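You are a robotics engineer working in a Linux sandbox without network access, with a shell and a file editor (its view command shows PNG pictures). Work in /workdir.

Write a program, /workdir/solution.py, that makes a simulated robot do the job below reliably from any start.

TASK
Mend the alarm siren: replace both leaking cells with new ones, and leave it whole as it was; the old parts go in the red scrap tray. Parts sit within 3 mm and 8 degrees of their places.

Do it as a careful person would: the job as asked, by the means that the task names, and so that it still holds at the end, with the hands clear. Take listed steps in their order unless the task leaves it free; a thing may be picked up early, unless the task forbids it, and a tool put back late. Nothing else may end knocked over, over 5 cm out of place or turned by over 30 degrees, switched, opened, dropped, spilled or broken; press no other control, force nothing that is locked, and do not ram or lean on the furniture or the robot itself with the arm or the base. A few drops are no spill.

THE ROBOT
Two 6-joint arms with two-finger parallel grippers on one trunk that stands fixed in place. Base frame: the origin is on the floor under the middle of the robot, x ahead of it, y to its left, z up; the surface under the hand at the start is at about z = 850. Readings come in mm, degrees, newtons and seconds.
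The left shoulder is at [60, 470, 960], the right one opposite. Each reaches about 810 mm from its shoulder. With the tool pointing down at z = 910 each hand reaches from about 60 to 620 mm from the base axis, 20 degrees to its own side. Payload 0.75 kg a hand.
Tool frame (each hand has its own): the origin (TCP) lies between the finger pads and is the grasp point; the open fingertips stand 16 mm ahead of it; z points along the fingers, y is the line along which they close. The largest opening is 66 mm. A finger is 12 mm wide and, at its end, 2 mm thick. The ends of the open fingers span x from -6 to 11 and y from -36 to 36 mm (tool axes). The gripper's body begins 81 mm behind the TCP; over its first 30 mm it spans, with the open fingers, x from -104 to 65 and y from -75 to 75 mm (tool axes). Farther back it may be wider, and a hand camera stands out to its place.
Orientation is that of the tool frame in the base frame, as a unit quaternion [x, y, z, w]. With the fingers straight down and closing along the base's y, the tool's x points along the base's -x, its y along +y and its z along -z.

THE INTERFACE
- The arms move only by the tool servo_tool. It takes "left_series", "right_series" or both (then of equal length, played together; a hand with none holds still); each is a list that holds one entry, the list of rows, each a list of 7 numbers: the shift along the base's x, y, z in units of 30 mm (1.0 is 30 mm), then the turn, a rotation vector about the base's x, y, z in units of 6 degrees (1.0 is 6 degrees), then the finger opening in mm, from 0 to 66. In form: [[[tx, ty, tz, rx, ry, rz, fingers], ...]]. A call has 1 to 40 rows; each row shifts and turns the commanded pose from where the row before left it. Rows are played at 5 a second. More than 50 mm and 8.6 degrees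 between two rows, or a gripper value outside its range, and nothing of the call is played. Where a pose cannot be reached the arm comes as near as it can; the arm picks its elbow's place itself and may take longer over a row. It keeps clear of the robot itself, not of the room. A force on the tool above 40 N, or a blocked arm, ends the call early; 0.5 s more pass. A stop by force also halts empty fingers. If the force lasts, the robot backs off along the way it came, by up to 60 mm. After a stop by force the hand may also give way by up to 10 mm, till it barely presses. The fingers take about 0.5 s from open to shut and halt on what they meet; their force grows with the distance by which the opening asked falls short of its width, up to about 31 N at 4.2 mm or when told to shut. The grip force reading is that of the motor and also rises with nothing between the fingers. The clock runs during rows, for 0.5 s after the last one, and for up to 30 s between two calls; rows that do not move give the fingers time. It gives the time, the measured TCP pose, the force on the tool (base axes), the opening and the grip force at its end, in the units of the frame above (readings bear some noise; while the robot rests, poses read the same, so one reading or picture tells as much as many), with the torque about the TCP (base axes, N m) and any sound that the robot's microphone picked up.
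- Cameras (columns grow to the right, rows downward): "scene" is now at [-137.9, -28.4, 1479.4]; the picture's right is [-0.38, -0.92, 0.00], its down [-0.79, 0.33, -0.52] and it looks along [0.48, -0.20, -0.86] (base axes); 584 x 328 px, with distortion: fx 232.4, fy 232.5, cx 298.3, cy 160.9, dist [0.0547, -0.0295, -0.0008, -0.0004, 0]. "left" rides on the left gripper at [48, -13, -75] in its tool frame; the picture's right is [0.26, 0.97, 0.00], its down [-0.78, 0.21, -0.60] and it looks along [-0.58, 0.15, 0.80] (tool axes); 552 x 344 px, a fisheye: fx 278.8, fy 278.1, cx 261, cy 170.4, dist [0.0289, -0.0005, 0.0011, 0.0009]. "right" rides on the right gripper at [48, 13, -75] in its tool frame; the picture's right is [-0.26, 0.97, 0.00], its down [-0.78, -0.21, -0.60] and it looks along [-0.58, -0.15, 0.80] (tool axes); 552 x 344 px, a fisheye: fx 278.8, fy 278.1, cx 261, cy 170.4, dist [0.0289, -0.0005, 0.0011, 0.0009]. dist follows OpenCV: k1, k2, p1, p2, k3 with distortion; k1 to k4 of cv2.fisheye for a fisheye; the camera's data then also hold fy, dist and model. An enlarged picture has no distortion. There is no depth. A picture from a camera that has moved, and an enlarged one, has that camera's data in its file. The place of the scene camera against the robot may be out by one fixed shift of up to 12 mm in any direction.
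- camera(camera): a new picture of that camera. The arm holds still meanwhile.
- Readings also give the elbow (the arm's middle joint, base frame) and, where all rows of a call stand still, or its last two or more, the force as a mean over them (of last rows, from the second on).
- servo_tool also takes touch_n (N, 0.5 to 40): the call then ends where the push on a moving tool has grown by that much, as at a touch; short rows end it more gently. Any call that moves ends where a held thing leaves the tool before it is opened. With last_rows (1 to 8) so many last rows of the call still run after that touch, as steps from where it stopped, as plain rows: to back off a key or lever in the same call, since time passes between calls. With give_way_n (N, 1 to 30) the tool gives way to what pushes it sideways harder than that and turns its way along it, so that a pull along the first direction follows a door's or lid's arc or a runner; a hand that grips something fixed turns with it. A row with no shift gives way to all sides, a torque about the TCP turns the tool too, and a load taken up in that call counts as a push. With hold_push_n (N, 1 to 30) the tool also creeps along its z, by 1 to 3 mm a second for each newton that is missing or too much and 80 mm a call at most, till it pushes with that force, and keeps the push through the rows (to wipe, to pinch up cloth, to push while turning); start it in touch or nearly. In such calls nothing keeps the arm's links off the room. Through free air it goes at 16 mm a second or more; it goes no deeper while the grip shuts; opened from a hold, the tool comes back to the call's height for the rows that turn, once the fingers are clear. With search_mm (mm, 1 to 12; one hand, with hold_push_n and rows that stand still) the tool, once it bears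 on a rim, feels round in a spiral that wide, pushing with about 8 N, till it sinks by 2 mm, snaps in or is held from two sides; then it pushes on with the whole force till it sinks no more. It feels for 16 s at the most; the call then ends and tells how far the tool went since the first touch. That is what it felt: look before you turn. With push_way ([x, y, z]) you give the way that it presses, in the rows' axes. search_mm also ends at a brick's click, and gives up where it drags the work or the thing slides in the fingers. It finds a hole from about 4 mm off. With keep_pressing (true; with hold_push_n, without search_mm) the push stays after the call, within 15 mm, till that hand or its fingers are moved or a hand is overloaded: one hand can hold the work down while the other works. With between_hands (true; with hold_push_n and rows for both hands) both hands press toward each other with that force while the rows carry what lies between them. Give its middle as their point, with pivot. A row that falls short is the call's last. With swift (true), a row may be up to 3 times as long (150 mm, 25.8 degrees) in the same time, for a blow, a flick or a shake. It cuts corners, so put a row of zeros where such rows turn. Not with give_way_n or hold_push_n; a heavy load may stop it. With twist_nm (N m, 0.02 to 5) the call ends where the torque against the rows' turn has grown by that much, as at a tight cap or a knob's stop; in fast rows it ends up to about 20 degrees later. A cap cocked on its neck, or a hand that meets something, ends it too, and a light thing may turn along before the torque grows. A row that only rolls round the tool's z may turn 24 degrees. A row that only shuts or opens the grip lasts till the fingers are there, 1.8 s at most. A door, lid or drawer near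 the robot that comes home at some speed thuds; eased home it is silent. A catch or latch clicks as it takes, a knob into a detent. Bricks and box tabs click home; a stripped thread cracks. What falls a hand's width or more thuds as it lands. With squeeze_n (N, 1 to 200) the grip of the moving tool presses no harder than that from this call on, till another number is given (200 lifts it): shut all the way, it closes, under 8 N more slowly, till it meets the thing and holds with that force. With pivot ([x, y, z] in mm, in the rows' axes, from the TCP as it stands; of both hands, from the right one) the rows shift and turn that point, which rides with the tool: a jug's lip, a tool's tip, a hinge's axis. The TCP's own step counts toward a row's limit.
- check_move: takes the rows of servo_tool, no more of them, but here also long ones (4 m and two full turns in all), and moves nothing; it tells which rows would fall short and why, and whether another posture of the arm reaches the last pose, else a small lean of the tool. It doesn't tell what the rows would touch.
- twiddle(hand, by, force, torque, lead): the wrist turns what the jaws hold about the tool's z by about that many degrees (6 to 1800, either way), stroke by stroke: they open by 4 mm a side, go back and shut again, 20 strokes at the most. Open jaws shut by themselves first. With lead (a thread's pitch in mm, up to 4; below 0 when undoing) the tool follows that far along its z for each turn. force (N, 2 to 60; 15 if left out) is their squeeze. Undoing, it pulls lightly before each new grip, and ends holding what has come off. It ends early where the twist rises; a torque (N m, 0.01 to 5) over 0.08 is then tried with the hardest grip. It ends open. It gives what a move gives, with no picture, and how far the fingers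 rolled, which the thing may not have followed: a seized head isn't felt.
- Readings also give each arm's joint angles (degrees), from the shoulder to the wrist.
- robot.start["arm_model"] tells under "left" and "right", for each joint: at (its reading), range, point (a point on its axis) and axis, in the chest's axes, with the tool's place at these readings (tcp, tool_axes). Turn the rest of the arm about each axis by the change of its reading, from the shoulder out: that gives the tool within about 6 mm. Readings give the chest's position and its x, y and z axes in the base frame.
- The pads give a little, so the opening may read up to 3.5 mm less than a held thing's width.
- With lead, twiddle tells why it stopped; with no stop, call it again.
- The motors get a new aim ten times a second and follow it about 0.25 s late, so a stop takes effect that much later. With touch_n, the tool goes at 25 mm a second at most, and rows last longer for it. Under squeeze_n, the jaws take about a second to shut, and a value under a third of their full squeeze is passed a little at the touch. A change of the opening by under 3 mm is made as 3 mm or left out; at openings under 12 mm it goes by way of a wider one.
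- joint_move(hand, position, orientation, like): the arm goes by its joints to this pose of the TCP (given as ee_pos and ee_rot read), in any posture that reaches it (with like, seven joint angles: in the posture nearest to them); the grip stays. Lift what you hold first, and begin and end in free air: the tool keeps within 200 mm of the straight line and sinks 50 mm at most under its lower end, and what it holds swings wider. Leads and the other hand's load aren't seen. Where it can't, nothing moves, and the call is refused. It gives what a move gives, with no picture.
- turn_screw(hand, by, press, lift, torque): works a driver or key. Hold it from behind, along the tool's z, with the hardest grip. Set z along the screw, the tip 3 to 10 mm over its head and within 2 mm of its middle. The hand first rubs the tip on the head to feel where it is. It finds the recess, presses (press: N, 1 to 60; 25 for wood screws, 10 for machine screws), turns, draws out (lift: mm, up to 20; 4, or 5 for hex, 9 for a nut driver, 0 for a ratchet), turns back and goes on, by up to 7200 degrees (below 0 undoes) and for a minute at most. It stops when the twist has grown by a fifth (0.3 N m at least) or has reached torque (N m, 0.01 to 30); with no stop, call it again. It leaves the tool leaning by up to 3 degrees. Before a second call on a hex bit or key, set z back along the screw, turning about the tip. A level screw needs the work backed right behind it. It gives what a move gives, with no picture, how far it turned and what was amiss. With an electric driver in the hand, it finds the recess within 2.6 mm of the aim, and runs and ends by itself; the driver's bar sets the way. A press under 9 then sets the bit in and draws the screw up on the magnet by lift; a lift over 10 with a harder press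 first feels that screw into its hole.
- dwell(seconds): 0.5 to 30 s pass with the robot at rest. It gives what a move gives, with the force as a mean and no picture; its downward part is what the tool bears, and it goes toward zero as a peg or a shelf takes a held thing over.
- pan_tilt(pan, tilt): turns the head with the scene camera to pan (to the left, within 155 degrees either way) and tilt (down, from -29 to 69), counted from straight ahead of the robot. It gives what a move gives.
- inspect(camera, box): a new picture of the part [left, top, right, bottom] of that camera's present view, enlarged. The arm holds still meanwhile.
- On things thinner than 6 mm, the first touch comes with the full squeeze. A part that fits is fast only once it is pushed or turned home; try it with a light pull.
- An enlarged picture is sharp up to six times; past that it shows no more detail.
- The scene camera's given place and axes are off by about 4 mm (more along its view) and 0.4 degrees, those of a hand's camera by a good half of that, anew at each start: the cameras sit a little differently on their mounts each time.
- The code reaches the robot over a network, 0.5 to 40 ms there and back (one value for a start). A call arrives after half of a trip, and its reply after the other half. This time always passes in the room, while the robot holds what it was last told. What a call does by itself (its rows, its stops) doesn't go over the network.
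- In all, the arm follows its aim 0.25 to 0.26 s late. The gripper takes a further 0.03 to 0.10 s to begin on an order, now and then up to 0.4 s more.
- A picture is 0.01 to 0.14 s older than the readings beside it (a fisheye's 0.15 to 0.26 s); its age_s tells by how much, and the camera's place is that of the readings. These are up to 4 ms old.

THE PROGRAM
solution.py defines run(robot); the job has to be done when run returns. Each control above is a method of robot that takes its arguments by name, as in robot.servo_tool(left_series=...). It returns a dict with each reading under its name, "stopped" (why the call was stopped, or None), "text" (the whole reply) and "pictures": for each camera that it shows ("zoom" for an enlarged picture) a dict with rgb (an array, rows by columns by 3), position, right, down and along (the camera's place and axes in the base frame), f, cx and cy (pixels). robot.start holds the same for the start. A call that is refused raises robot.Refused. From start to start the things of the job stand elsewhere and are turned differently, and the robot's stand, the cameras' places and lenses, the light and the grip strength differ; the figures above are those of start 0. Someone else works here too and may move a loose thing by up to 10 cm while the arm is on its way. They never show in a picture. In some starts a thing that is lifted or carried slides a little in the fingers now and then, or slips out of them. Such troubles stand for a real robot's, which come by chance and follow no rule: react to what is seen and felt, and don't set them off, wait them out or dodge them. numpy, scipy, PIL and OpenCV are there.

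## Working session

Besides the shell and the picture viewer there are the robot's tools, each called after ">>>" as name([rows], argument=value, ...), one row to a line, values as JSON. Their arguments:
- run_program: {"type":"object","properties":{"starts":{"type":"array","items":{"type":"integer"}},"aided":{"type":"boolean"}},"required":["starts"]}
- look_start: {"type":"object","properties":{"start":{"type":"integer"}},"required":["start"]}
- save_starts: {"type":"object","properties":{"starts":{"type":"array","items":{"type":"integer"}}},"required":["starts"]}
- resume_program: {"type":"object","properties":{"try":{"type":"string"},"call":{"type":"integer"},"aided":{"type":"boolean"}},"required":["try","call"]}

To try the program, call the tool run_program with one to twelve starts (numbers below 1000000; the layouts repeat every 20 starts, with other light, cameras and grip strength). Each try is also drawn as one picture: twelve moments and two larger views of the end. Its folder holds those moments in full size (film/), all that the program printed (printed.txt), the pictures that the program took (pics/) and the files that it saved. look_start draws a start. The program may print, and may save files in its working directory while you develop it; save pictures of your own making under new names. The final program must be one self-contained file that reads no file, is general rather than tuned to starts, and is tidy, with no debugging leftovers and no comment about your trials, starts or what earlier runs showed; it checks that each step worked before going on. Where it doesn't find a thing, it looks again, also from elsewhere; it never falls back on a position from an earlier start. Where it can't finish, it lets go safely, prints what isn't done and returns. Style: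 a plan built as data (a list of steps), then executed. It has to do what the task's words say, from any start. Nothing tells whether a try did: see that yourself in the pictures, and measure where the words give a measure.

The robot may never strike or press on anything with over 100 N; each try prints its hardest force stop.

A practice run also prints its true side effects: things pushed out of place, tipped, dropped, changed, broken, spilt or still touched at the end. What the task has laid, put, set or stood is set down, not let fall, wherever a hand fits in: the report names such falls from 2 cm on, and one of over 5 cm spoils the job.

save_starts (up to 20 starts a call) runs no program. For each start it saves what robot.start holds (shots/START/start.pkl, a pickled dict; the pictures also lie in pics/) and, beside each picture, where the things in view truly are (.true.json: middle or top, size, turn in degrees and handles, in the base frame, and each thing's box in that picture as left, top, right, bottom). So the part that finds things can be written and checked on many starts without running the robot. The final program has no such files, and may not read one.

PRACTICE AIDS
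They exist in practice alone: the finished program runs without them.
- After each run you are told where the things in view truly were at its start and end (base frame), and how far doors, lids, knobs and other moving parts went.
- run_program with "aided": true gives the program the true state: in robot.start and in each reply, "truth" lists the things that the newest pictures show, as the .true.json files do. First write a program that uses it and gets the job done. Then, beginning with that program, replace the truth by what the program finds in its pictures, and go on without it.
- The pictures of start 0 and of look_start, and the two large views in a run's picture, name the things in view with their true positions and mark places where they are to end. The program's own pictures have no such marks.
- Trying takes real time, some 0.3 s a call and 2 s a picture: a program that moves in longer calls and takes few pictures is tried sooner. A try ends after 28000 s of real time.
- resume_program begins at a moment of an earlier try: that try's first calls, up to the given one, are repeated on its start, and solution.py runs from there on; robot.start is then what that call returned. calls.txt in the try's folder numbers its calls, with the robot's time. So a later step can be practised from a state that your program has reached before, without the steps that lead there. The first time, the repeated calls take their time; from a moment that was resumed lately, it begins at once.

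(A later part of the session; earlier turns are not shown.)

```bash
cd /workdir; ls -R runs/002_start0; cat runs/002_start0/printed.txt | cut -c1-600 | head -80; cat runs/002_start0/calls.txt
```

```text
runs/002_start0:
calls.txt
film
film.png
pics
printed.txt
solution.py

runs/002_start0/film:
00_0s.png
01_0s.png
02_0s.png
03_0s.png
04_0s.png
05_0s.png
06_0s.png
07_0s.png
08_0s.png
09_0s.png
10_0s.png
11_0s.png

runs/002_start0/pics:
000_left.json
000_left.png
000_right.json
000_right.png
000_scene.json
000_scene.png
001_zoom.json
001_zoom.png
002_zoom.json
002_zoom.png
003_zoom.json
003_zoom.png
004_zoom.json
004_zoom.png
005_zoom.json
005_zoom.png
006_zoom.json
006_zoom.png
007_zoom.json
007_zoom.png
2.67 times; it has an f, cx and cy of its own
{'position': array([-137.9,  -28.4, 1479.4]), 'right': array([-0.3803, -0.9249,  0.    ]), 'down': array([-0.7924,  0.3258, -0.5157]), 'along': array([ 0.477 , -0.1961, -0.8568]), 'f': 620.1, 'cx': 64.5, 'cy': 394.7, 'age_s': 0.025, 'rgb': (327, 584, 3)}
5.96 times; it has an f, cx and cy of its own
{'position': array([-137.9,  -28.4, 1479.4]), 'right': array([-0.3802, -0.9249,  0.    ]), 'down': array([-0.7924,  0.3257, -0.5157]), 'along': array([ 0.477 , -0.1961, -0.8568]), 'f': 1386.1, 'cx': 562.6, 'cy': 272.7, 'age_s': 0.041, 'rgb': (327, 584, 3)}
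1.36 times; it has an f, cx and cy of its own
{'position': array([ 227.4,   80.7, 1142.2]), 'right': array([-0.2518,  0.9675,  0.0193]), 'down': array([0.7839, 0.1923, 0.5903]), 'along': array([ 0.5674,  0.1638, -0.8069]), 'f': 380.3, 'cx': 594.5, 'cy': 498.3, 'age_s': 0.214, 'rgb': (552, 552, 3)}
[{'name': 'new green cell', 'centre': [292.0, -165.0, 870.0], 'size': [50.0, 14.0, 14.0], 'yaw': -90.0, 'tilt': 9, 'foot_top_z': [862.0, 878.0]}, {'name': 'new green cell', 'centre': [348.0, -165.0, 870.0], 'size': [50.0, 14.0, 14.0], 'yaw': -90.0, 'tilt': 9, 'foot_top_z': [862.0, 878.0]}, {'name': 'siren cover', 'centre': [317.0, -30.0, 887.0], 'size': [130.0, 58.0, 34.0], 'yaw': -90.0, 'tilt': 0, 'foot_top_z': [870.0, 904.0]}, {'name': 'red scrap tray', 'top': [337.0, 155.0, 862.0], 'size': [90.0, 120.0], 'yaw': -90.0}, {'name': 'red scrap tray', 'centre': [337.0, 155.0, 869.0], 'size': [100
['Refused', 'start']
1 0.0 s inspect
2 0.0 s inspect
3 0.0 s inspect
4 0.1 s inspect
5 0.1 s inspect
6 0.1 s inspect
7 0.1 s inspect
```

```bash
cd /workdir; cat > mont.py <<'E'
import sys,cv2,numpy as np
def mont(files,out,cols=2,scale=1.0):
    ims=[cv2.imread(f) for f in files]
    h=max(i.shape[0] for i in ims); w=max(i.shape[1] for i in ims)
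    rows=(len(ims)+cols-1)//cols
    M=np.zeros((rows*h,cols*w,3),np.uint8)
    for k,(i,f) in enumerate(zip(ims,files)):
        r,c=divmod(k,cols)
        i=i.copy(); cv2.putText(i,f.split('/')[-1][:-4],(3,14),0,0.45,(0,255,255),1)
        M[r*h:r*h+i.shape[0],c*w:c*w+i.shape[1]]=i
    if scale!=1: M=cv2.resize(M,None,fx=scale,fy=scale,interpolation=cv2.INTER_CUBIC if scale>1 else cv2.INTER_AREA)
    cv2.imwrite(out,M)
if __name__=='__main__':
    mont(sys.argv[4:],sys.argv[1],int(sys.argv[2]),float(sys.argv[3]))
E
python3 mont.py /tmp/m.png 2 1.3 runs/002_start0/pics/00[1-6]_zoom.png
```

```text
(no output)
```

View /tmp/m.png

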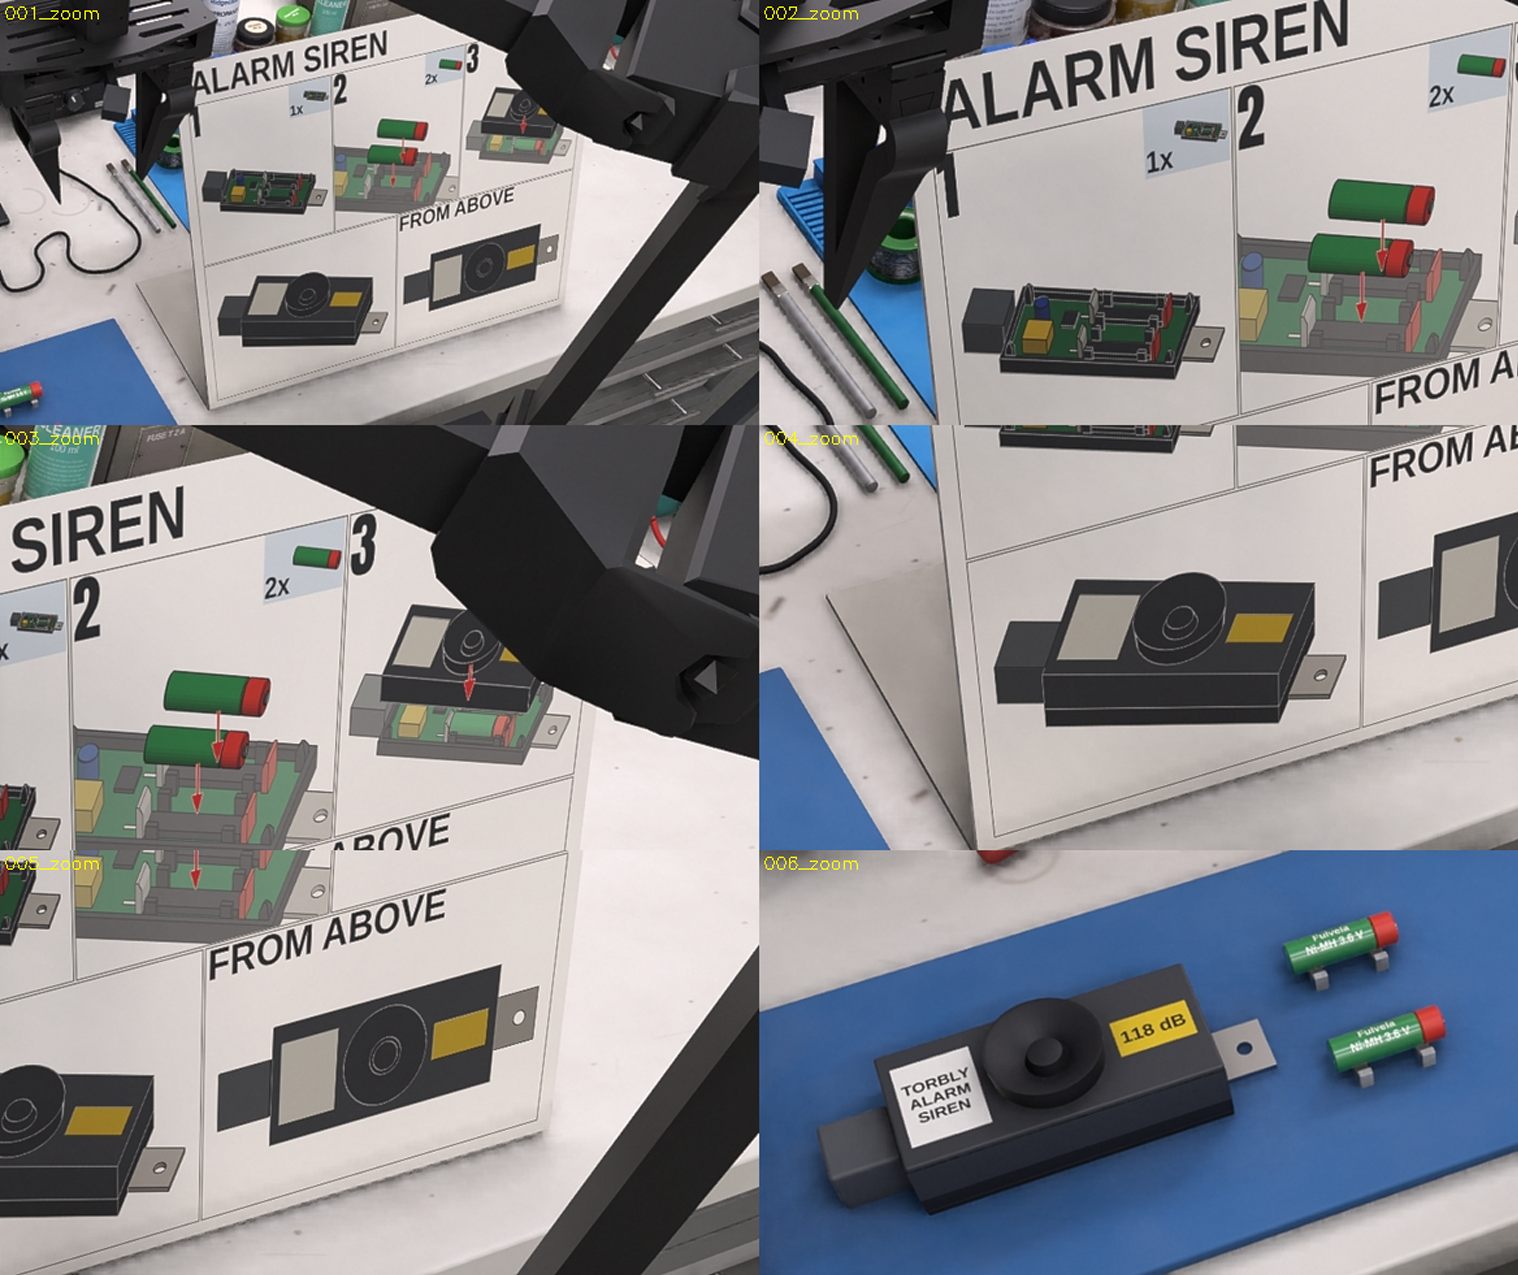

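View /workdir/runs/002_start0/film.png

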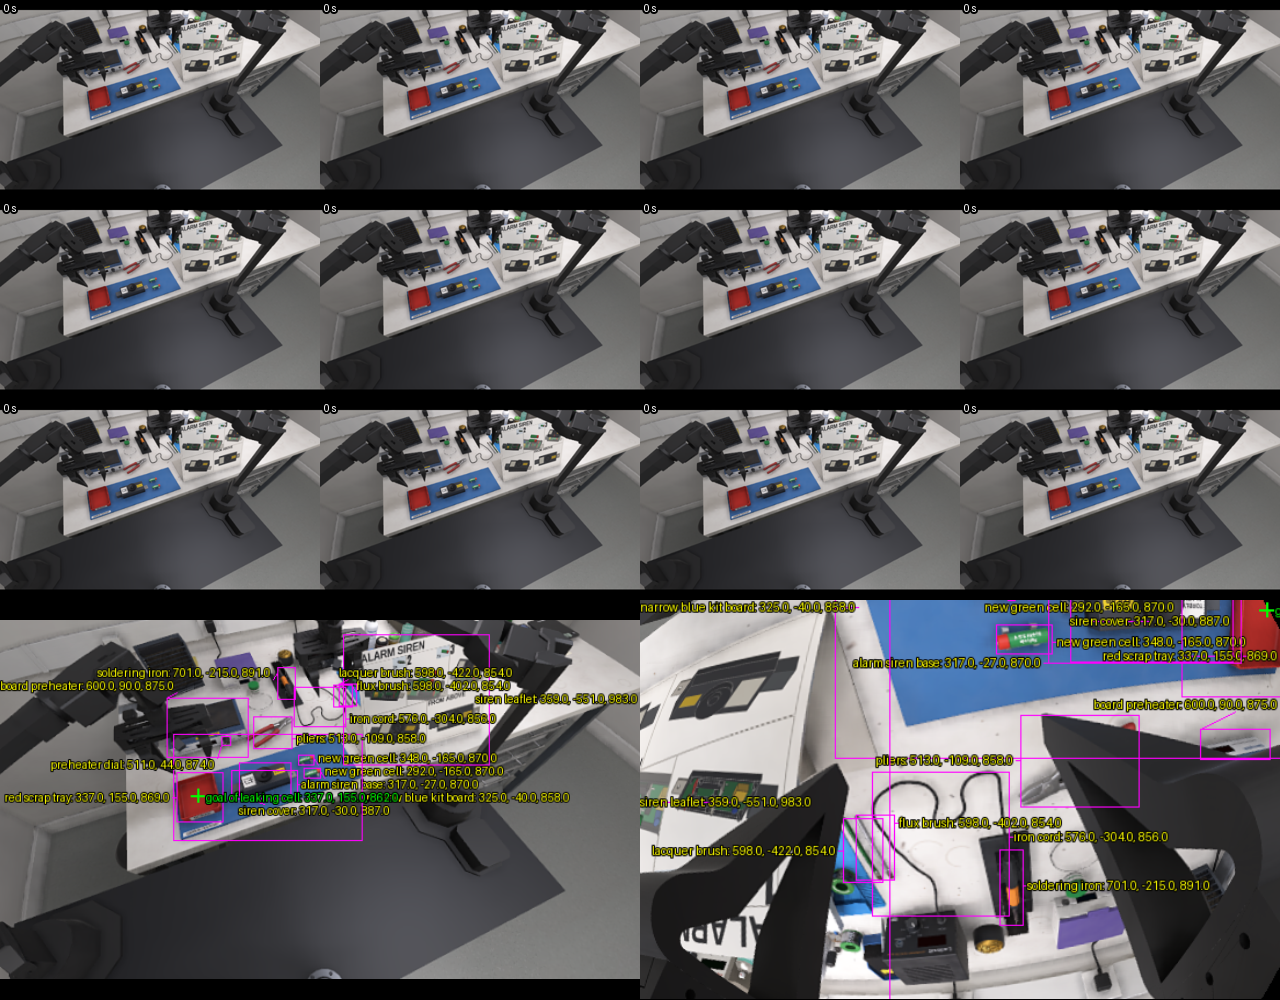

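```bash
cd /workdir; cat > solution.py <<'E'
import numpy as np, time
from scipy.spatial.transform import Rotation as Rot
np.set_printoptions(precision=2,suppress=True,linewidth=200)
def pose(r,h): return np.array(r[h+'_ee_pos']),Rot.from_quat(r[h+'_ee_rot'])
DOWN=Rot.from_quat([0,1,0,0])
def run(robot):
    cmd={h:pose(robot.start,h) for h in('left','right')}
    def go(h,p,R,g=66,n=None,still=0,**k):
        p0,R0=cmd[h]; d=np.array(p)-p0; w=(R*R0.inv()).as_rotvec(degrees=True)
        n=n or int(max(1,np.ceil(np.linalg.norm(d)/20),np.ceil(np.linalg.norm(w)/6)))
        rows=[[*(d/n/30),*(w/n/6),g]]*n+[[0]*6+[g]]*still
        t=time.time()
        r=robot.servo_tool(**{h+'_series':[rows]},**k)
        cmd[h]=(np.array(p,float),R)
        pm,Rm=pose(r,h)
        print(h,'t',r['time'],'cmd',np.array(p),'err',pm-p,(Rm*R.inv()).as_rotvec(degrees=True),'F',r[h+'_wrist_force'],r['stopped'],list(r['pictures']),round(time.time()-t,2))
        return r
    r=robot.pan_tilt(pan=0,tilt=55); print(r['text'],r.keys())
    r=go('left',[250,250,1067],DOWN); print(r['text'],r.keys())
    Rr=Rot.from_euler('z',90,degrees=True)*DOWN
    r=go('right',[317,-100,1030],Rr); print(r['text'])
    for i in range(3): r=go('right',[317,-100,1030],Rr)
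    r=go('right',[317,-100,1030],Rr,still=10)
    for i in range(6): r=go('right',[318+i,-100,1030],Rr)
    for i in range(6): r=go('right',[322-i,-100,1030],Rr)
    for i in range(6): r=go('right',[317,-99+i,1030],Rr)
    for i in range(6): r=go('right',[317,-95-i,1030],Rr)
    for i in range(6): r=go('right',[317,-100,1031+i],Rr)
    for i in range(6): r=go('right',[317,-100,1035-i],Rr)
    r=go('right',[317,-30,980],Rr)
    robot.camera(camera='right')
    robot.inspect(camera='scene',box=[200,40,400,200])
    Rr=Rot.from_euler('z',-90,degrees=True)*DOWN
    r=go('right',[317,-30,980],DOWN)
    robot.camera(camera='right')
    robot.inspect(camera='scene',box=[200,40,400,200])
    r=go('right',[317,-30,980],Rr); print(r['text'])
    robot.camera(camera='right')
    robot.inspect(camera='scene',box=[200,40,400,200])
    print(robot.check_move(right_series=[[[0,0,-3,0,0,0,66]]]))
E
```

```text
(no output)
```

>>> run_program(starts=[0], aided=true)

```text
start 0: the program ran to its end; ended at 46 s after 53 calls; force stops 0; side effects: none; picture: runs/003_start0/film.png
truly, at the start (base frame, mm): new green cell middle [292.0, -165.0, 870.0], turned -90.0 degrees; new green cell middle [348.0, -165.0, 870.0], turned -90.0 degrees; siren cover middle [317.0, -30.0, 887.0], turned -90.0 degrees; red scrap tray top [337.0, 155.0, 862.0], turned -90.0 degrees; red scrap tray middle [337.0, 155.0, 869.0], turned -90.0 degrees; alarm siren base middle [317.0, -27.0, 870.0], turned -90.0 degrees; narrow blue kit board middle [325.0, -40.0, 858.0], turned -90.0 degrees; preheater dial middle [511.0, 44.0, 874.0], turned to 0.0 degrees (shut 0.0, open 240.0); preheater power key middle [520.0, 0.0, 876.0], slid to -0.0 (shut 0.0, open 2.0); pliers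 middle [513.0, -109.0, 858.0], turned -70.0 degrees; iron cord middle [576.0, -304.0, 856.0]; siren leaflet middle [359.0, -551.0, 983.0], turned -92.0 degrees; board preheater middle [600.0, 90.0, 875.0], turned -90.0 degrees; flux brush middle [598.0, -402.0, 854.0], turned 2.0 degrees; lacquer brush middle [598.0, -422.0, 854.0], turned 2.0 degrees; soldering iron middle [701.0, -215.0, 891.0], turned -90.0 degrees
truly, at the end (base frame, mm): new green cell middle [292.0, -165.0, 870.0], turned -90.0 degrees; new green cell middle [348.0, -165.0, 870.0], turned -90.0 degrees; siren cover middle [317.0, -30.0, 887.0], turned -90.0 degrees; red scrap tray top [337.0, 155.0, 862.0], turned -90.0 degrees; alarm siren base middle [317.0, -27.0, 870.0], turned -90.0 degrees; narrow blue kit board middle [325.0, -40.0, 858.0], turned -90.0 degrees; red scrap tray middle [337.0, 155.0, 869.0], turned -90.0 degrees; preheater power key middle [520.0, 0.0, 876.0], slid to -0.0 (shut 0.0, open 2.0); preheater dial middle [511.0, 44.0, 874.0], turned to 0.0 degrees (shut 0.0, open 240.0); pliers middle [513.0, -109.0, 858.0], turned -70.0 degrees; board preheater middle [600.0, 90.0, 875.0], turned -90.0 degrees; glass dish middle [670.0, -105.0, 857.0], turned -90.0 degrees; iron cord middle [576.0, -304.0, 856.0]; soldering iron middle [701.0, -215.0, 891.0], turned -90.0 degrees
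truly, parts that move: preheater dial turns from 0 (shut) to 240 (open) degrees: 0 at the start, 0 to 0 on the way, 0 at the end; preheater power key slides from 0 (shut) to 2 (open) mm: -0 at the start, -0 to -0 on the way, -0 at the end
, 91.5, 149.5]
right_elbow: [167.0, -286.1, 1179.2]
right joints allow a turn about the tool's z of: [20.0, -320.0]
chest position: [-0.1, 0.1, 959.9]
chest axes: [[1.0, 0.0, 0.0], [0.0, 1.0, 0.0], [0.0, 0.0, 1.0]]
head pan, tilt: [0.0, 55.0]
{'stopped': None, 'text': 'every row is in reach', 'every row is in reach': '', 'truth': [{'name': 'new green cell', 'centre': [292.0, -165.0, 870.0], 'size': [50.0, 14.0, 14.0], 'yaw': -90.0, 'tilt': 9, 'foot_top_z': [862.0, 878.0]}, {'name': 'new green cell', 'centre': [348.0, -165.0, 870.0], 'size': [50.0, 14.0, 14.0], 'yaw': -90.0, 'tilt': 9, 'foot_top_z': [862.0, 878.0]}, {'name': 'siren cover', 'centre': [317.0, -30.0, 887.0], 'size': [130.0, 58.0, 34.0], 'yaw': -90.0, 'tilt': 0, 'foot_top_z': [870.0, 904.0]}, {'name': 'red scrap tray', 'top': [337.0, 155.0, 862.0], 'size': [90.0, 120.0], 'yaw': -90.0}, {'name': 'alarm siren base', 'centre': [317.0, -27.0, 870.0], 'size': [184.0, 58.0, 24.0], 'yaw': -90.0, 'tilt': 0, 'foot_top_z': [858.0, 882.0]}, {'name': 'narrow blue kit board', 'centre': [325.0, -40.0, 858.0], 'size': [520.0, 190.0, 17.0], 'yaw': -90.0, 'tilt': 0, 'foot_top_z': [850.0, 867.0]}, {'name': 'red scrap tray', 'centre': [337.0, 155.0, 869.0], 'size': [100.0, 130.0, 22.0], 'yaw': -90.0, 'tilt': 0, 'foot_top_z': [858.0, 880.0]}, {'name': 'preheater power key', 'centre': [520.0, 0.0, 876.0], 'handles': [[519.0, 0.0, 876.0]], 'moves': 'slides', 'axis': [1.0, 0.0, 0.0], 'now': -0.0, 'shut_open': [0.0, 2.0]}, {'name': 'preheater dial', 'centre': [511.0, 44.0, 874.0], 'handles': [[510.0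, 44.0, 874.0]], 'moves': 'turns', 'axis': [1.0, 0.0, 0.0], 'pivot': [520.0, 44.0, 874.0], 'now': 0.0, 'shut_open': [0.0, 240.0]}, {'name': 'pliers', 'centre': [513.0, -109.0, 858.0], 'size': [173.0, 40.0, 16.0], 'yaw': -70.0, 'tilt': 1, 'foot_top_z': [848.0, 867.0], 'handles': [[506.0, -68.0, 857.0]]}, {'name': 'board preheater', 'centre': [600.0, 90.0, 875.0], 'size': [230.0, 160.0, 50.0], 'yaw': -90.0, 'tilt': 0, 'foot_top_z': [850.0, 900.0]}, {'name': 'glass dish', 'centre': [670.0, -105.0, 857.0], 'size': [88.0, 88.0, 14.0], 'yaw': -90.0, 'tilt': 0, 'foot_top_z': [850.0, 864.0]}, {'name': 'iron cord', 'centre': [576.0, -304.0, 856.0], 'corners': [[756.0, -343.0, 878.0], [505.0, -214.0, 853.0], [509.0, -367.0, 852.0], [756.0, -343.0, 878.0]], 'top_z': 891.0}, {'name': 'soldering iron', 'centre': [701.0, -215.0, 891.0], 'size': [21.0, 198.0, 21.0], 'yaw': -90.0, 'tilt': 0, 'foot_top_z': [881.0, 902.0]}], 'pictures': {}}
```

```bash
cd /workdir; cat runs/003_start0/printed.txt | cut -c1-330 | grep -v "^left_\|^chest\|^head" ; ls runs/003_start0/pics/*.png; python3 mont.py /tmp/m.png 2 1.3 runs/003_start0/pics/0[1-9]*.png
```

```text
time: 1.3
right_ee_pos: [337.8, -247.3, 1108.2]
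right_ee_rot: [-0.001, 1.0, -0.007, -0.008]
right_wrist_force: [0.5, 0.8, 0.7]
right_ft_torque: [-0.04, 0.05, 0.0]
right_finger_gap: 66.0
right_grip_force: 0.0
right_joint angles: [38.7, 0.9, 0.0, 79.8, 0.0, 100.6, 38.6]
right_elbow: [110.0, -430.1, 1259.0]
left t 3.4 cmd [ 250  250 1067] err [-1.6 -3.4  3.9] [-0.34  0.   -0.23] F [2.4, -2.4, 2.1] None [] 1.06
time: 3.4
right_ee_pos: [337.8, -247.3, 1108.1]
right_ee_rot: [-0.001, 1.0, -0.007, -0.008]
right_wrist_force: [0.7, 0.1, 0.5]
right_ft_torque: [-0.08, 0.05, -0.01]
right_finger_gap: 66.0
right_grip_force: 0.0
right_joint angles: [38.7, 0.9, 0.0, 79.8, 0.0, 100.6, 38.6]
right_elbow: [110.0, -430.1, 1259.0]
left joints allow a turn about the tool's z of: [220.0, -120.0]
right t 6.9 cmd [ 317 -100 1030] err [ 0.6 -4.6 -2.5] [-0.24  1.7  -1.13] F [-3.8, -4.5, -3.2] None [] 1.76
time: 6.9
right_ee_pos: [317.6, -104.6, 1027.5]
right_ee_rot: [-0.7, 0.714, 0.009, -0.012]
right_wrist_force: [-3.8, -4.5, -3.2]
right_ft_torque: [0.01, -0.01, -0.07]
right_finger_gap: 66.0
right_grip_force: 0.1
right_joint angles: [54.3, 18.4, 0.0, 71.3, 1.2, 91.5, -34.7]
right_elbow: [148.1, -346.9, 1226.0]
right joints allow a turn about the tool's z of: [210.0, -140.0]
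right t 7.6 cmd [ 317 -100 1030] err [ 0.1 -3.4 -3. ] [-0.41  1.54 -0.65] F [-4.3, -5.0, -2.3] None [] 0.78
right t 8.3 cmd [ 317 -100 1030] err [ 0.1 -3.3 -2.9] [-0.41  1.54 -0.65] F [-3.5, -4.0, -2.3] None [] 0.36
right t 9.0 cmd [ 317 -100 1030] err [ 0.1 -3.2 -2.8] [-0.41  1.54 -0.65] F [-3.3, -5.1, -2.0] None [] 0.39
right t 11.7 cmd [ 317 -100 1030] err [ 0.2 -2.9 -2.6] [-0.41  1.54 -0.65] F [-3.5, -4.0, -2.4] None [] 1.16
right t 12.4 cmd [ 318 -100 1030] err [-1.  -3.  -2.5] [-0.41  1.54 -0.49] F [-3.4, -5.2, -2.6] None [] 0.36
right t 13.1 cmd [ 319 -100 1030] err [-1.7 -2.8 -2. ] [-0.41  1.54 -0.49] F [-4.1, -6.4, -2.0] None [] 0.6
right t 13.8 cmd [ 320 -100 1030] err [-2.3 -2.3 -2.2] [-0.41  1.54 -0.16] F [-3.4, -4.5, -2.3] None [] 0.36
right t 14.5 cmd [ 321 -100 1030] err [-2.9 -1.6 -2.2] [-0.41  1.54 -0.16] F [-4.6, -4.9, -2.8] None [] 0.36
right t 15.2 cmd [ 322 -100 1030] err [-3.4 -1.1 -2.1] [-0.41  1.54 -0.16] F [-3.8, -5.2, -3.0] None [] 0.35
right t 15.9 cmd [ 323 -100 1030] err [-3.8 -0.5 -2. ] [-0.4   1.54  0.08] F [-4.6, -4.3, -2.3] None [] 0.39
right t 16.6 cmd [ 322 -100 1030] err [-2.7 -0.5 -2. ] [-0.4   1.54  0.08] F [-3.0, -2.7, -0.7] None [] 0.4
right t 17.5 cmd [ 321 -100 1030] err [-1.3 -0.1 -2. ] [-0.32  1.46  0.16] F [-0.1, 0.8, 2.1] None [] 0.46
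right t 18.4 cmd [ 320 -100 1030] err [-0.4 -0.2 -2.1] [-0.24  1.38  0.16] F [1.1, 2.3, 2.4] None [] 0.64
right t 19.1 cmd [ 319 -100 1030] err [ 0.5 -0.4 -2.1] [-0.32  1.46  0.16] F [1.7, 1.1, 0.8] None [] 0.36
right t 19.8 cmd [ 318 -100 1030] err [ 1.5 -0.4 -2.2] [-0.32  1.46  0.16] F [1.9, 2.7, 1.4] None [] 0.41
right t 20.5 cmd [ 317 -100 1030] err [ 1.9 -1.3 -4.2] [-0.49  1.62  0.  ] F [3.8, 4.2, 1.1] None [] 0.39
right t 21.2 cmd [ 317  -99 1030] err [ 1.9 -2.2 -4.2] [-0.49  1.62  0.  ] F [1.6, 1.6, 0.9] None [] 0.37
right t 21.9 cmd [ 317  -98 1030] err [ 1.6 -2.6 -4.3] [-0.41  1.54 -0.16] F [0.9, 1.7, 0.1] None [] 0.36
right t 22.6 cmd [ 317  -97 1030] err [ 1.2 -3.1 -4.1] [-0.41  1.54 -0.16] F [-1.1, -2.2, -1.1] None [] 0.41
right t 23.3 cmd [ 317  -96 1030] err [ 1.1 -4.  -4. ] [-0.41  1.54 -0.16] F [-1.8, -3.8, -2.2] None [] 0.6
right t 24.0 cmd [ 317  -95 1030] err [ 0.8 -4.6 -3.2] [-0.41  1.38 -0.16] F [-2.4, -4.3, -2.8] None [] 0.36
right t 24.8 cmd [ 317  -94 1030] err [ 0.7 -5.1 -2.4] [-0.32  1.46 -0.16] F [-3.3, -6.1, -2.5] None [] 0.4
right t 25.5 cmd [ 317  -95 1030] err [ 0.8 -3.3 -1.5] [-0.16  1.3  -0.16] F [-2.8, -4.3, -1.9] None [] 0.36
right t 26.2 cmd [ 317  -96 1030] err [ 1.  -2.  -1.5] [-0.16  1.3  -0.16] F [0.4, -1.1, -0.4] None [] 0.39
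right t 26.9 cmd [ 317  -97 1030] err [ 1.4 -0.5 -1.6] [ 0.    1.13 -0.16] F [2.4, 1.9, 2.6] None [] 0.37
right t 27.6 cmd [ 317  -98 1030] err [ 0.7  0.  -3.4] [-0.16  1.3  -0.16] F [3.2, 3.8, 1.9] None [] 0.36
right t 28.3 cmd [ 317  -99 1030] err [ 0.5  0.3 -4.9] [-0.41  1.54 -0.16] F [2.7, 5.2, 2.7] None [] 0.67
right t 29.0 cmd [ 317 -100 1030] err [-0.2  0.5 -5.9] [-0.65  1.62 -0.16] F [4.0, 6.0, 2.1] None [] 0.37
right t 29.7 cmd [ 317 -100 1031] err [-0.2  0.4 -6.9] [-0.65  1.62 -0.16] F [4.1, 5.6, 0.7] None [] 0.38
right t 30.4 cmd [ 317 -100 1032] err [-0.6  0.  -8. ] [-0.73  1.7  -0.16] F [1.0, 1.5, -0.1] None [] 0.38
right t 31.1 cmd [ 317 -100 1033] err [-1.  -0.8 -8.6] [-0.89  1.86 -0.16] F [-0.1, 0.6, -2.3] None [] 0.37
right t 31.8 cmd [ 317 -100 1034] err [-1.1 -0.9 -9.4] [-0.89  1.86 -0.16] F [0.7, -0.3, -1.2] None [] 0.37
right t 32.5 cmd [ 317 -100 1035] err [ -1.3  -1.3 -10.2] [-0.97  1.94 -0.16] F [-0.4, -0.2, -1.9] None [] 0.39
right t 33.2 cmd [ 317 -100 1036] err [ -1.5  -1.7 -11.1] [-1.05  2.03 -0.16] F [-0.6, -0.7, -2.7] None [] 0.42
right t 33.9 cmd [ 317 -100 1035] err [-1.4 -1.6 -9.8] [-1.05  2.03 -0.16] F [-0.8, -0.7, -3.7] None [] 0.73
right t 34.6 cmd [ 317 -100 1034] err [-1.2 -1.2 -8.7] [-1.05  1.86 -0.16] F [2.7, 2.4, -1.1] None [] 0.5
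right t 35.3 cmd [ 317 -100 1033] err [-0.8 -0.6 -7.6] [-0.73  1.7  -0.16] F [2.4, 2.9, 0.2] None [] 0.4
right t 36.0 cmd [ 317 -100 1032] err [-0.4 -0.1 -6.6] [-0.49  1.62 -0.16] F [2.9, 5.0, 1.2] None [] 0.36
right t 36.8 cmd [ 317 -100 1031] err [-0.5 -0.2 -5.6] [-0.49  1.62 -0.16] F [3.8, 4.5, 1.1] None [] 0.37
right t 37.5 cmd [ 317 -100 1030] err [-0.5 -0.1 -5.7] [-0.49  1.62 -0.16] F [4.1, 6.1, 0.9] None [] 0.36
right t 39.0 cmd [317 -30 980] err [ 0.6 -6.1 -3.4] [-0.49  1.46  0.  ] F [-4.0, -7.5, -1.3] None [] 0.82
right t 42.5 cmd [317 -30 980] err [ 0.9 -3.9 -5. ] [-0.69 -0.11 -0.11] F [-1.8, -3.1, -0.9] None [] 1.73
right t 46.0 cmd [317 -30 980] err [ 0.2 -3.7 -2.7] [-2.19  0.08  0.32] F [-2.5, -5.4, -2.3] None [] 1.79
time: 46.0
right_ee_pos: [317.2, -33.7, 977.3]
right_ee_rot: [0.705, 0.709, -0.014, 0.013]
right_wrist_force: [-2.5, -5.4, -2.3]
right_ft_torque: [0.07, 0.01, 0.07]
right_finger_gap: 66.0
right_grip_force: 0.2
right_joint angles: [59.9, 32.9, 0.0, 57.5, -1.1, 91.5, 149.5]
right_elbow: [167.0, -286.1, 1179.2]
right joints allow a turn about the tool's z of: [20.0, -320.0]
{'stopped': None, 'text': 'every row is in reach', 'every row is in reach': '', 'truth': [{'name': 'new green cell', 'centre': [292.0, -165.0, 870.0], 'size': [50.0, 14.0, 14.0], 'yaw': -90.0, 'tilt': 9, 'foot_top_z': [862.0, 878.0]}, {'name': 'new green cell', 'centre': [348.0, -165.0, 870.0], 'size': [50.0, 14.0, 14.0], 'yaw':
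runs/003_start0/pics/000_left.png
runs/003_start0/pics/000_right.png
runs/003_start0/pics/000_scene.png
runs/003_start0/pics/052_right.png
runs/003_start0/pics/053_zoom.png
runs/003_start0/pics/055_right.png
runs/003_start0/pics/056_zoom.png
runs/003_start0/pics/059_right.png
runs/003_start0/pics/060_zoom.png
```

View /tmp/m.png

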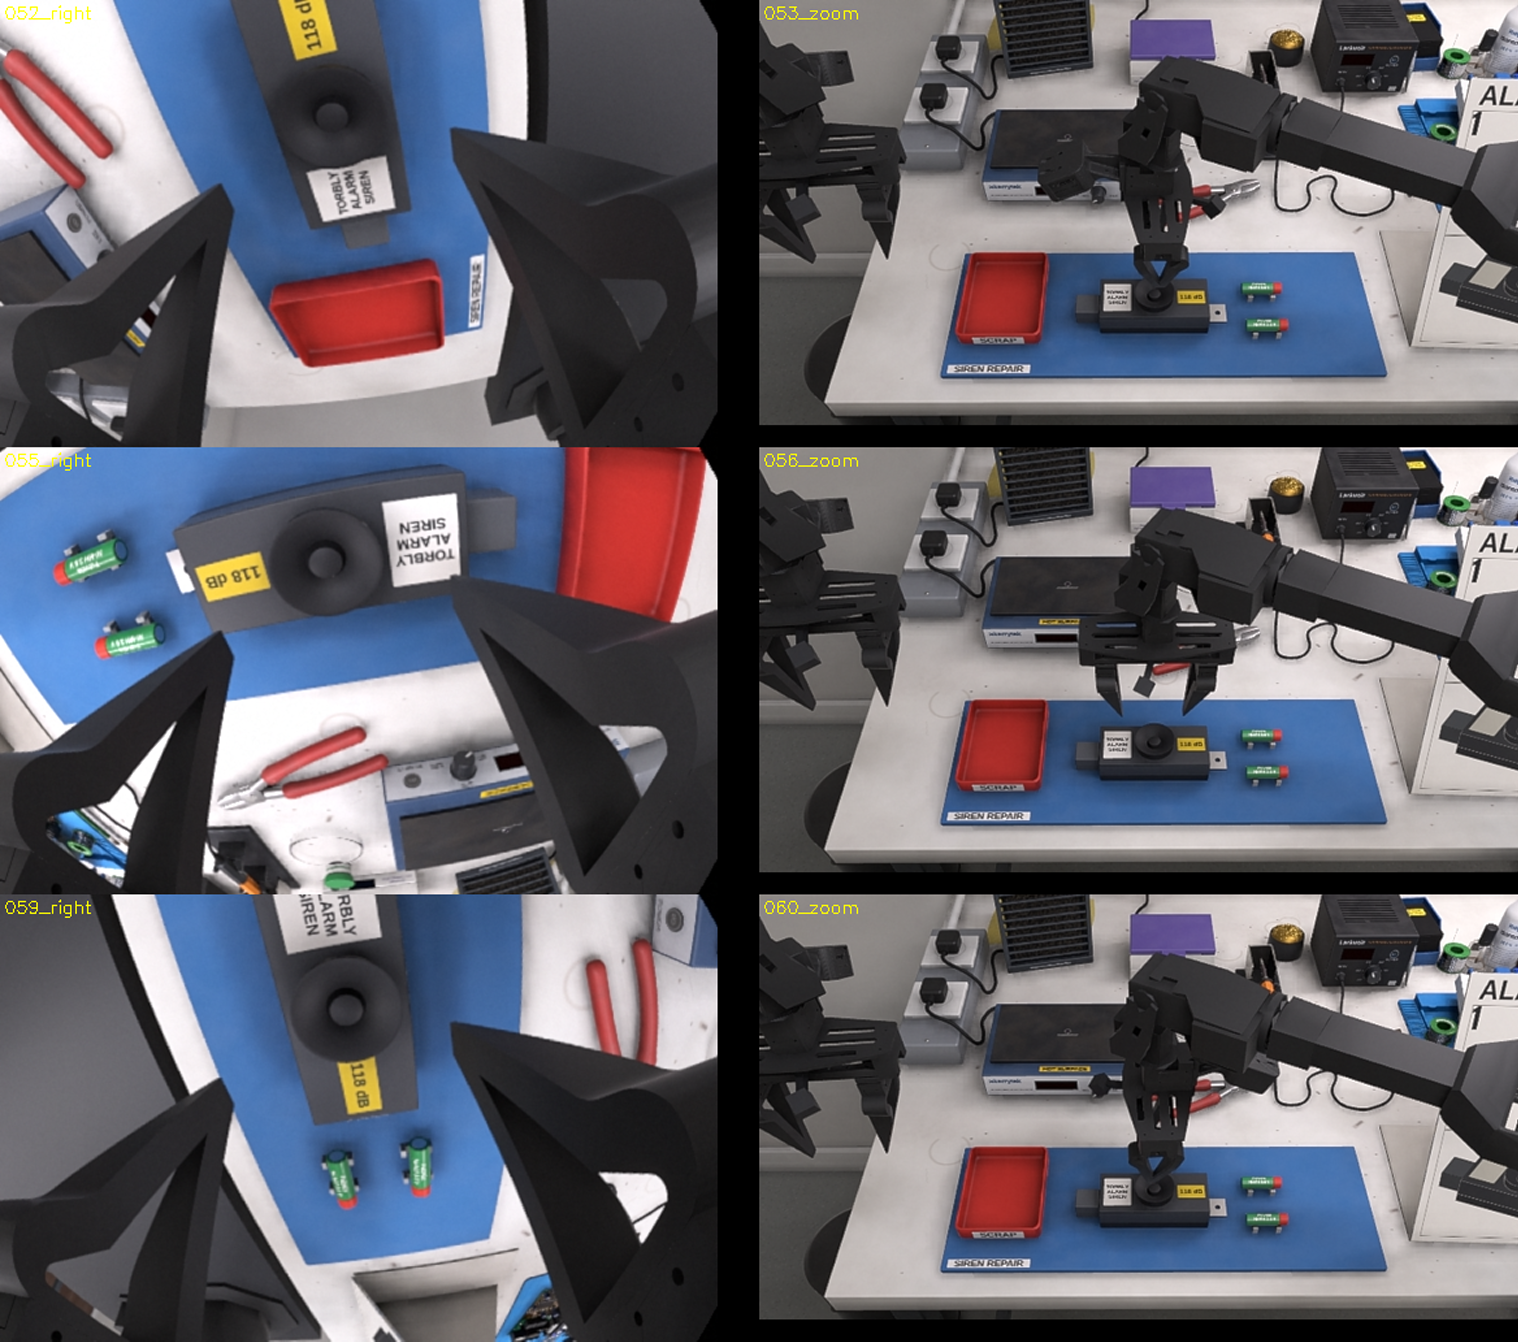

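```bash
cd /workdir; cat > explib.py <<'E'
import numpy as np, time, pickle
from scipy.spatial.transform import Rotation as Rot
np.set_printoptions(precision=2,suppress=True,linewidth=200)
def pose(r,h): return np.array(r[h+'_ee_pos']),Rot.from_quat(r[h+'_ee_rot'])
DOWN=Rot.from_quat([0,1,0,0])
def yaw(a): return Rot.from_euler('z',a,degrees=True)*DOWN
def rx(a): return Rot.from_euler('x',a,degrees=True)
def ry(a): return Rot.from_euler('y',a,degrees=True)
class X:
    def __init__(s,robot):
        s.r=robot; s.cmd={h:pose(robot.start,h) for h in('left','right')}; s.log=[]; s.last=robot.start; s.g={'left':66,'right':66}
    def go(s,h,p,R=None,g=None,n=None,still=1,**k):
        p0,R0=s.cmd[h]; R=R0 if R is None else R; g=s.g[h] if g is None else g; s.g[h]=g
        d=np.array(p)-p0; w=(R*R0.inv()).as_rotvec(degrees=True)
        n=n or int(max(1,np.ceil(np.linalg.norm(d)/20),np.ceil(np.linalg.norm(w)/6)))
        rows=[[*(d/n/30),*(w/n/6),g]]*n+[[0]*6+[g]]*still
        r=s.r.servo_tool(**{h+'_series':[rows]},**k); s.last=r
        s.cmd[h]=(np.array(p,float),R)
        pm,Rm=pose(r,h)
        print(h,'t',r['time'],'cmd',np.array(p),'err',pm-p,(Rm*R.inv()).as_rotvec(degrees=True),'F',r[h+'_wrist_force'],'gap',r[h+'_finger_gap'],r[h+'_grip_force'],r['stopped'])
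        return r
    def shot(s,cam,box=None,tag=''):
        r=s.r.camera(camera=cam) if box is None else s.r.inspect(camera=cam,box=box)
        p=list(r['pictures'].values())[0]
        s.log.append(dict(cam=cam,box=box,tag=tag,pic=p,read={k:v for k,v in s.last.items() if k not in('pictures','truth')},truth=r.get('truth')))
        return p
    def save(s): pickle.dump(s.log,open('log.pkl','wb'))
E
cat > exp.py <<'E'
def run(robot):
    x=X(robot)
    r=robot.pan_tilt(pan=0,tilt=55)
    x.go('left',[250,250,1067],DOWN)
    for p,R in [([317,-30,990],yaw(0)),([290,-30,980],yaw(0)),([317,-70,990],yaw(90)),([317,-50,960],yaw(90)),([317,-30,960],yaw(90)),([317,-30,960],yaw(45)),([317,0,980],yaw(-90)),([317,-30,950],yaw(-90))]:
        x.go('right',p,R,still=3)
        x.shot('right'); x.shot('right',[120,0,400,280])
    x.go('right',[320,-165,950],yaw(0),still=3)
    x.shot('right'); x.shot('right',[160,40,360,240])
    x.go('right',[320,-165,930],yaw(90),still=3)
    x.shot('right'); x.shot('right',[160,40,360,240])
    x.go('right',[320,-230,930],yaw(90),still=3)
    for g in (66,50,30,14,0):
        x.go('right',[320,-230,930],g=g,still=5)
        x.shot('right'); x.shot('right',[160,60,360,260])
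    x.shot('scene',[280,90,380,150])
    x.save()
E
cat explib.py exp.py > solution.py
```

```text
(no output)
```

>>> run_program(starts=[0])

```text
start 0: the program ran to its end; ended at 46 s after 49 calls; force stops 0; side effects: none; picture: runs/004_start0/film.png
truly, at the start (base frame, mm): new green cell middle [292.0, -165.0, 870.0], turned -90.0 degrees; new green cell middle [348.0, -165.0, 870.0], turned -90.0 degrees; siren cover middle [317.0, -30.0, 887.0], turned -90.0 degrees; red scrap tray top [337.0, 155.0, 862.0], turned -90.0 degrees; red scrap tray middle [337.0, 155.0, 869.0], turned -90.0 degrees; alarm siren base middle [317.0, -27.0, 870.0], turned -90.0 degrees; narrow blue kit board middle [325.0, -40.0, 858.0], turned -90.0 degrees; preheater dial middle [511.0, 44.0, 874.0], turned to 0.0 degrees (shut 0.0, open 240.0); preheater power key middle [520.0, 0.0, 876.0], slid to -0.0 (shut 0.0, open 2.0); pliers middle [513.0, -109.0, 858.0], turned -70.0 degrees; iron cord middle [576.0, -304.0, 856.0]; siren leaflet middle [359.0, -551.0, 983.0], turned -92.0 degrees; board preheater middle [600.0, 90.0, 875.0], turned -90.0 degrees; flux brush middle [598.0, -402.0, 854.0], turned 2.0 degrees; lacquer brush middle [598.0, -422.0, 854.0], turned 2.0 degrees; soldering iron middle [701.0, -215.0, 891.0], turned -90.0 degrees
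truly, at the end (base frame, mm): new green cell middle [292.0, -165.0, 870.0], turned -90.0 degrees; new green cell middle [348.0, -165.0, 870.0], turned -90.0 degrees; siren cover middle [317.0, -30.0, 887.0], turned -90.0 degrees; red scrap tray top [337.0, 155.0, 862.0], turned -90.0 degrees; narrow blue kit board middle [325.0, -40.0, 858.0], turned -90.0 degrees; alarm siren base middle [317.0, -27.0, 870.0], turned -90.0 degrees; pliers middle [513.0, -109.0, 858.0], turned -70.0 degrees; red scrap tray middle [337.0, 155.0, 869.0], turned -90.0 degrees; iron cord middle [576.0, -304.0, 856.0]; preheater power key middle [520.0, 0.0, 876.0], slid to -0.0 (shut 0.0, open 2.0); siren leaflet middle [359.0, -551.0, 983.0], turned -92.0 degrees; preheater dial middle [511.0, 44.0, 874.0], turned to 0.0 degrees (shut 0.0, open 240.0); flux brush middle [598.0, -402.0, 854.0], turned 2.0 degrees; soldering iron middle [701.0, -215.0, 891.0], turned -90.0 degrees; glass dish middle [670.0, -105.0, 857.0], turned -90.0 degrees; iron stand middle [717.0, -215.0, 876.0], turned -90.0 degrees
truly, parts that move: preheater dial turns from 0 (shut) to 240 (open) degrees: 0 at the start, 0 to 0 on the way, 0 at the end; preheater power key slides from 0 (shut) to 2 (open) mm: -0 at the start, -0 to -0 on the way, -0 at the end
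left t 3.6 cmd [ 250  250 1067] err [-1.9 -3.1  3.5] [-0.23  0.11 -0.23] F [2.6, -2.7, 2.2] gap 66.0 0.1 None
right t 7.3 cmd [317 -30 990] err [ 1.5 -3.6 -5.2] [-0.57  0.    0.  ] F [-4.1, -7.2, -2.2] gap 66.0 0.1 None
right t 8.8 cmd [290 -30 980] err [  1.1  -1.  -12.5] [-1.15  0.23  0.  ] F [4.4, 7.7, 0.3] gap 66.0 0.1 None
right t 13.0 cmd [317 -70 990] err [-4.1  0.8 -8.9] [-0.89  1.7  -0.16] F [2.0, 4.7, 0.2] gap 66.0 0.1 None
right t 14.5 cmd [317 -50 960] err [-0.8 -4.8 -3.2] [-0.49  1.46 -0.32] F [-3.3, -5.1, -0.9] gap 66.0 0.0 None
right t 15.8 cmd [317 -30 960] err [-2.7 -4.7 -4.3] [-0.57  1.38 -0.16] F [-4.1, -7.6, -1.1] gap 66.0 0.1 None
right t 18.5 cmd [317 -30 960] err [ 0.5 -2.9 -3.3] [-0.07  0.47 -0.08] F [0.9, 1.5, 1.6] gap 66.0 0.0 None
right t 24.4 cmd [317   0 980] err [ 0.1 -3.8 -2.7] [-2.27 -0.   -0.  ] F [-2.5, -6.5, -1.9] gap 66.0 0.0 None
right t 26.1 cmd [317 -30 950] err [ -3.8  -1.1 -10.4] [-2.75  0.32 -0.  ] F [4.3, 7.1, 0.3] gap 66.0 0.0 None
right t 30.2 cmd [ 320 -165  950] err [-1.8  0.1 -2.8] [-0.57  0.   -0.11] F [3.9, 4.7, 0.3] gap 66.0 0.0 None
right t 34.4 cmd [ 320 -165  930] err [-2.8 -0.2  5.3] [ 0.49  0.97 -0.16] F [0.1, 0.2, 1.7] gap 66.0 0.1 None
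right t 36.3 cmd [ 320 -230  930] err [-2.7 -0.5 -0.3] [-0.08  1.86  0.  ] F [2.7, 3.4, -0.3] gap 66.0 0.0 None
right t 38.0 cmd [ 320 -230  930] err [-2.8 -0.7 -0.4] [-0.16  1.78  0.  ] F [3.1, 2.4, 0.5] gap 66.0 0.0 None
right t 39.9 cmd [ 320 -230  930] err [-2.9 -1.  -0.3] [-0.16  1.78  0.  ] F [2.0, 2.2, -1.3] gap 50.0 0.0 None
right t 41.8 cmd [ 320 -230  930] err [-2.7 -1.3 -0.2] [-0.16  1.78  0.16] F [2.9, 2.2, 0.3] gap 29.9 0.0 None
right t 43.8 cmd [ 320 -230  930] err [-2.7 -1.5 -0.2] [-0.16  1.78  0.16] F [0.9, 2.5, -0.3] gap 13.9 0.2 None
right t 45.7 cmd [ 320 -230  930] err [-2.8 -1.7 -0.2] [-0.16  1.78  0.16] F [2.0, 2.1, -0.8] gap 0.0 24.6 None
```

```bash
cd /workdir; ls runs/004_start0 runs/004_start0/pics/*.png | tr '\n' ' '; python3 mont.py /tmp/m.png 4 0.85 $(ls runs/004_start0/pics/*zoom.png)
```

```text
runs/004_start0/pics/000_left.png runs/004_start0/pics/000_right.png runs/004_start0/pics/000_scene.png runs/004_start0/pics/005_right.png runs/004_start0/pics/006_zoom.png runs/004_start0/pics/008_right.png runs/004_start0/pics/009_zoom.png runs/004_start0/pics/012_right.png runs/004_start0/pics/013_zoom.png runs/004_start0/pics/015_right.png runs/004_start0/pics/016_zoom.png runs/004_start0/pics/018_right.png runs/004_start0/pics/019_zoom.png runs/004_start0/pics/022_right.png runs/004_start0/pics/023_zoom.png runs/004_start0/pics/026_right.png runs/004_start0/pics/027_zoom.png runs/004_start0/pics/029_right.png runs/004_start0/pics/030_zoom.png runs/004_start0/pics/033_right.png runs/004_start0/pics/034_zoom.png runs/004_start0/pics/036_right.png runs/004_start0/pics/037_zoom.png runs/004_start0/pics/041_right.png runs/004_start0/pics/042_zoom.png runs/004_start0/pics/044_right.png runs/004_start0/pics/045_zoom.png runs/004_start0/pics/048_right.png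 runs/004_start0/pics/049_zoom.png runs/004_start0/pics/051_right.png runs/004_start0/pics/052_zoom.png runs/004_start0/pics/054_right.png runs/004_start0/pics/055_zoom.png runs/004_start0/pics/056_zoom.png  runs/004_start0: calls.txt film film.png log.pkl pics printed.txt solution.py 
```

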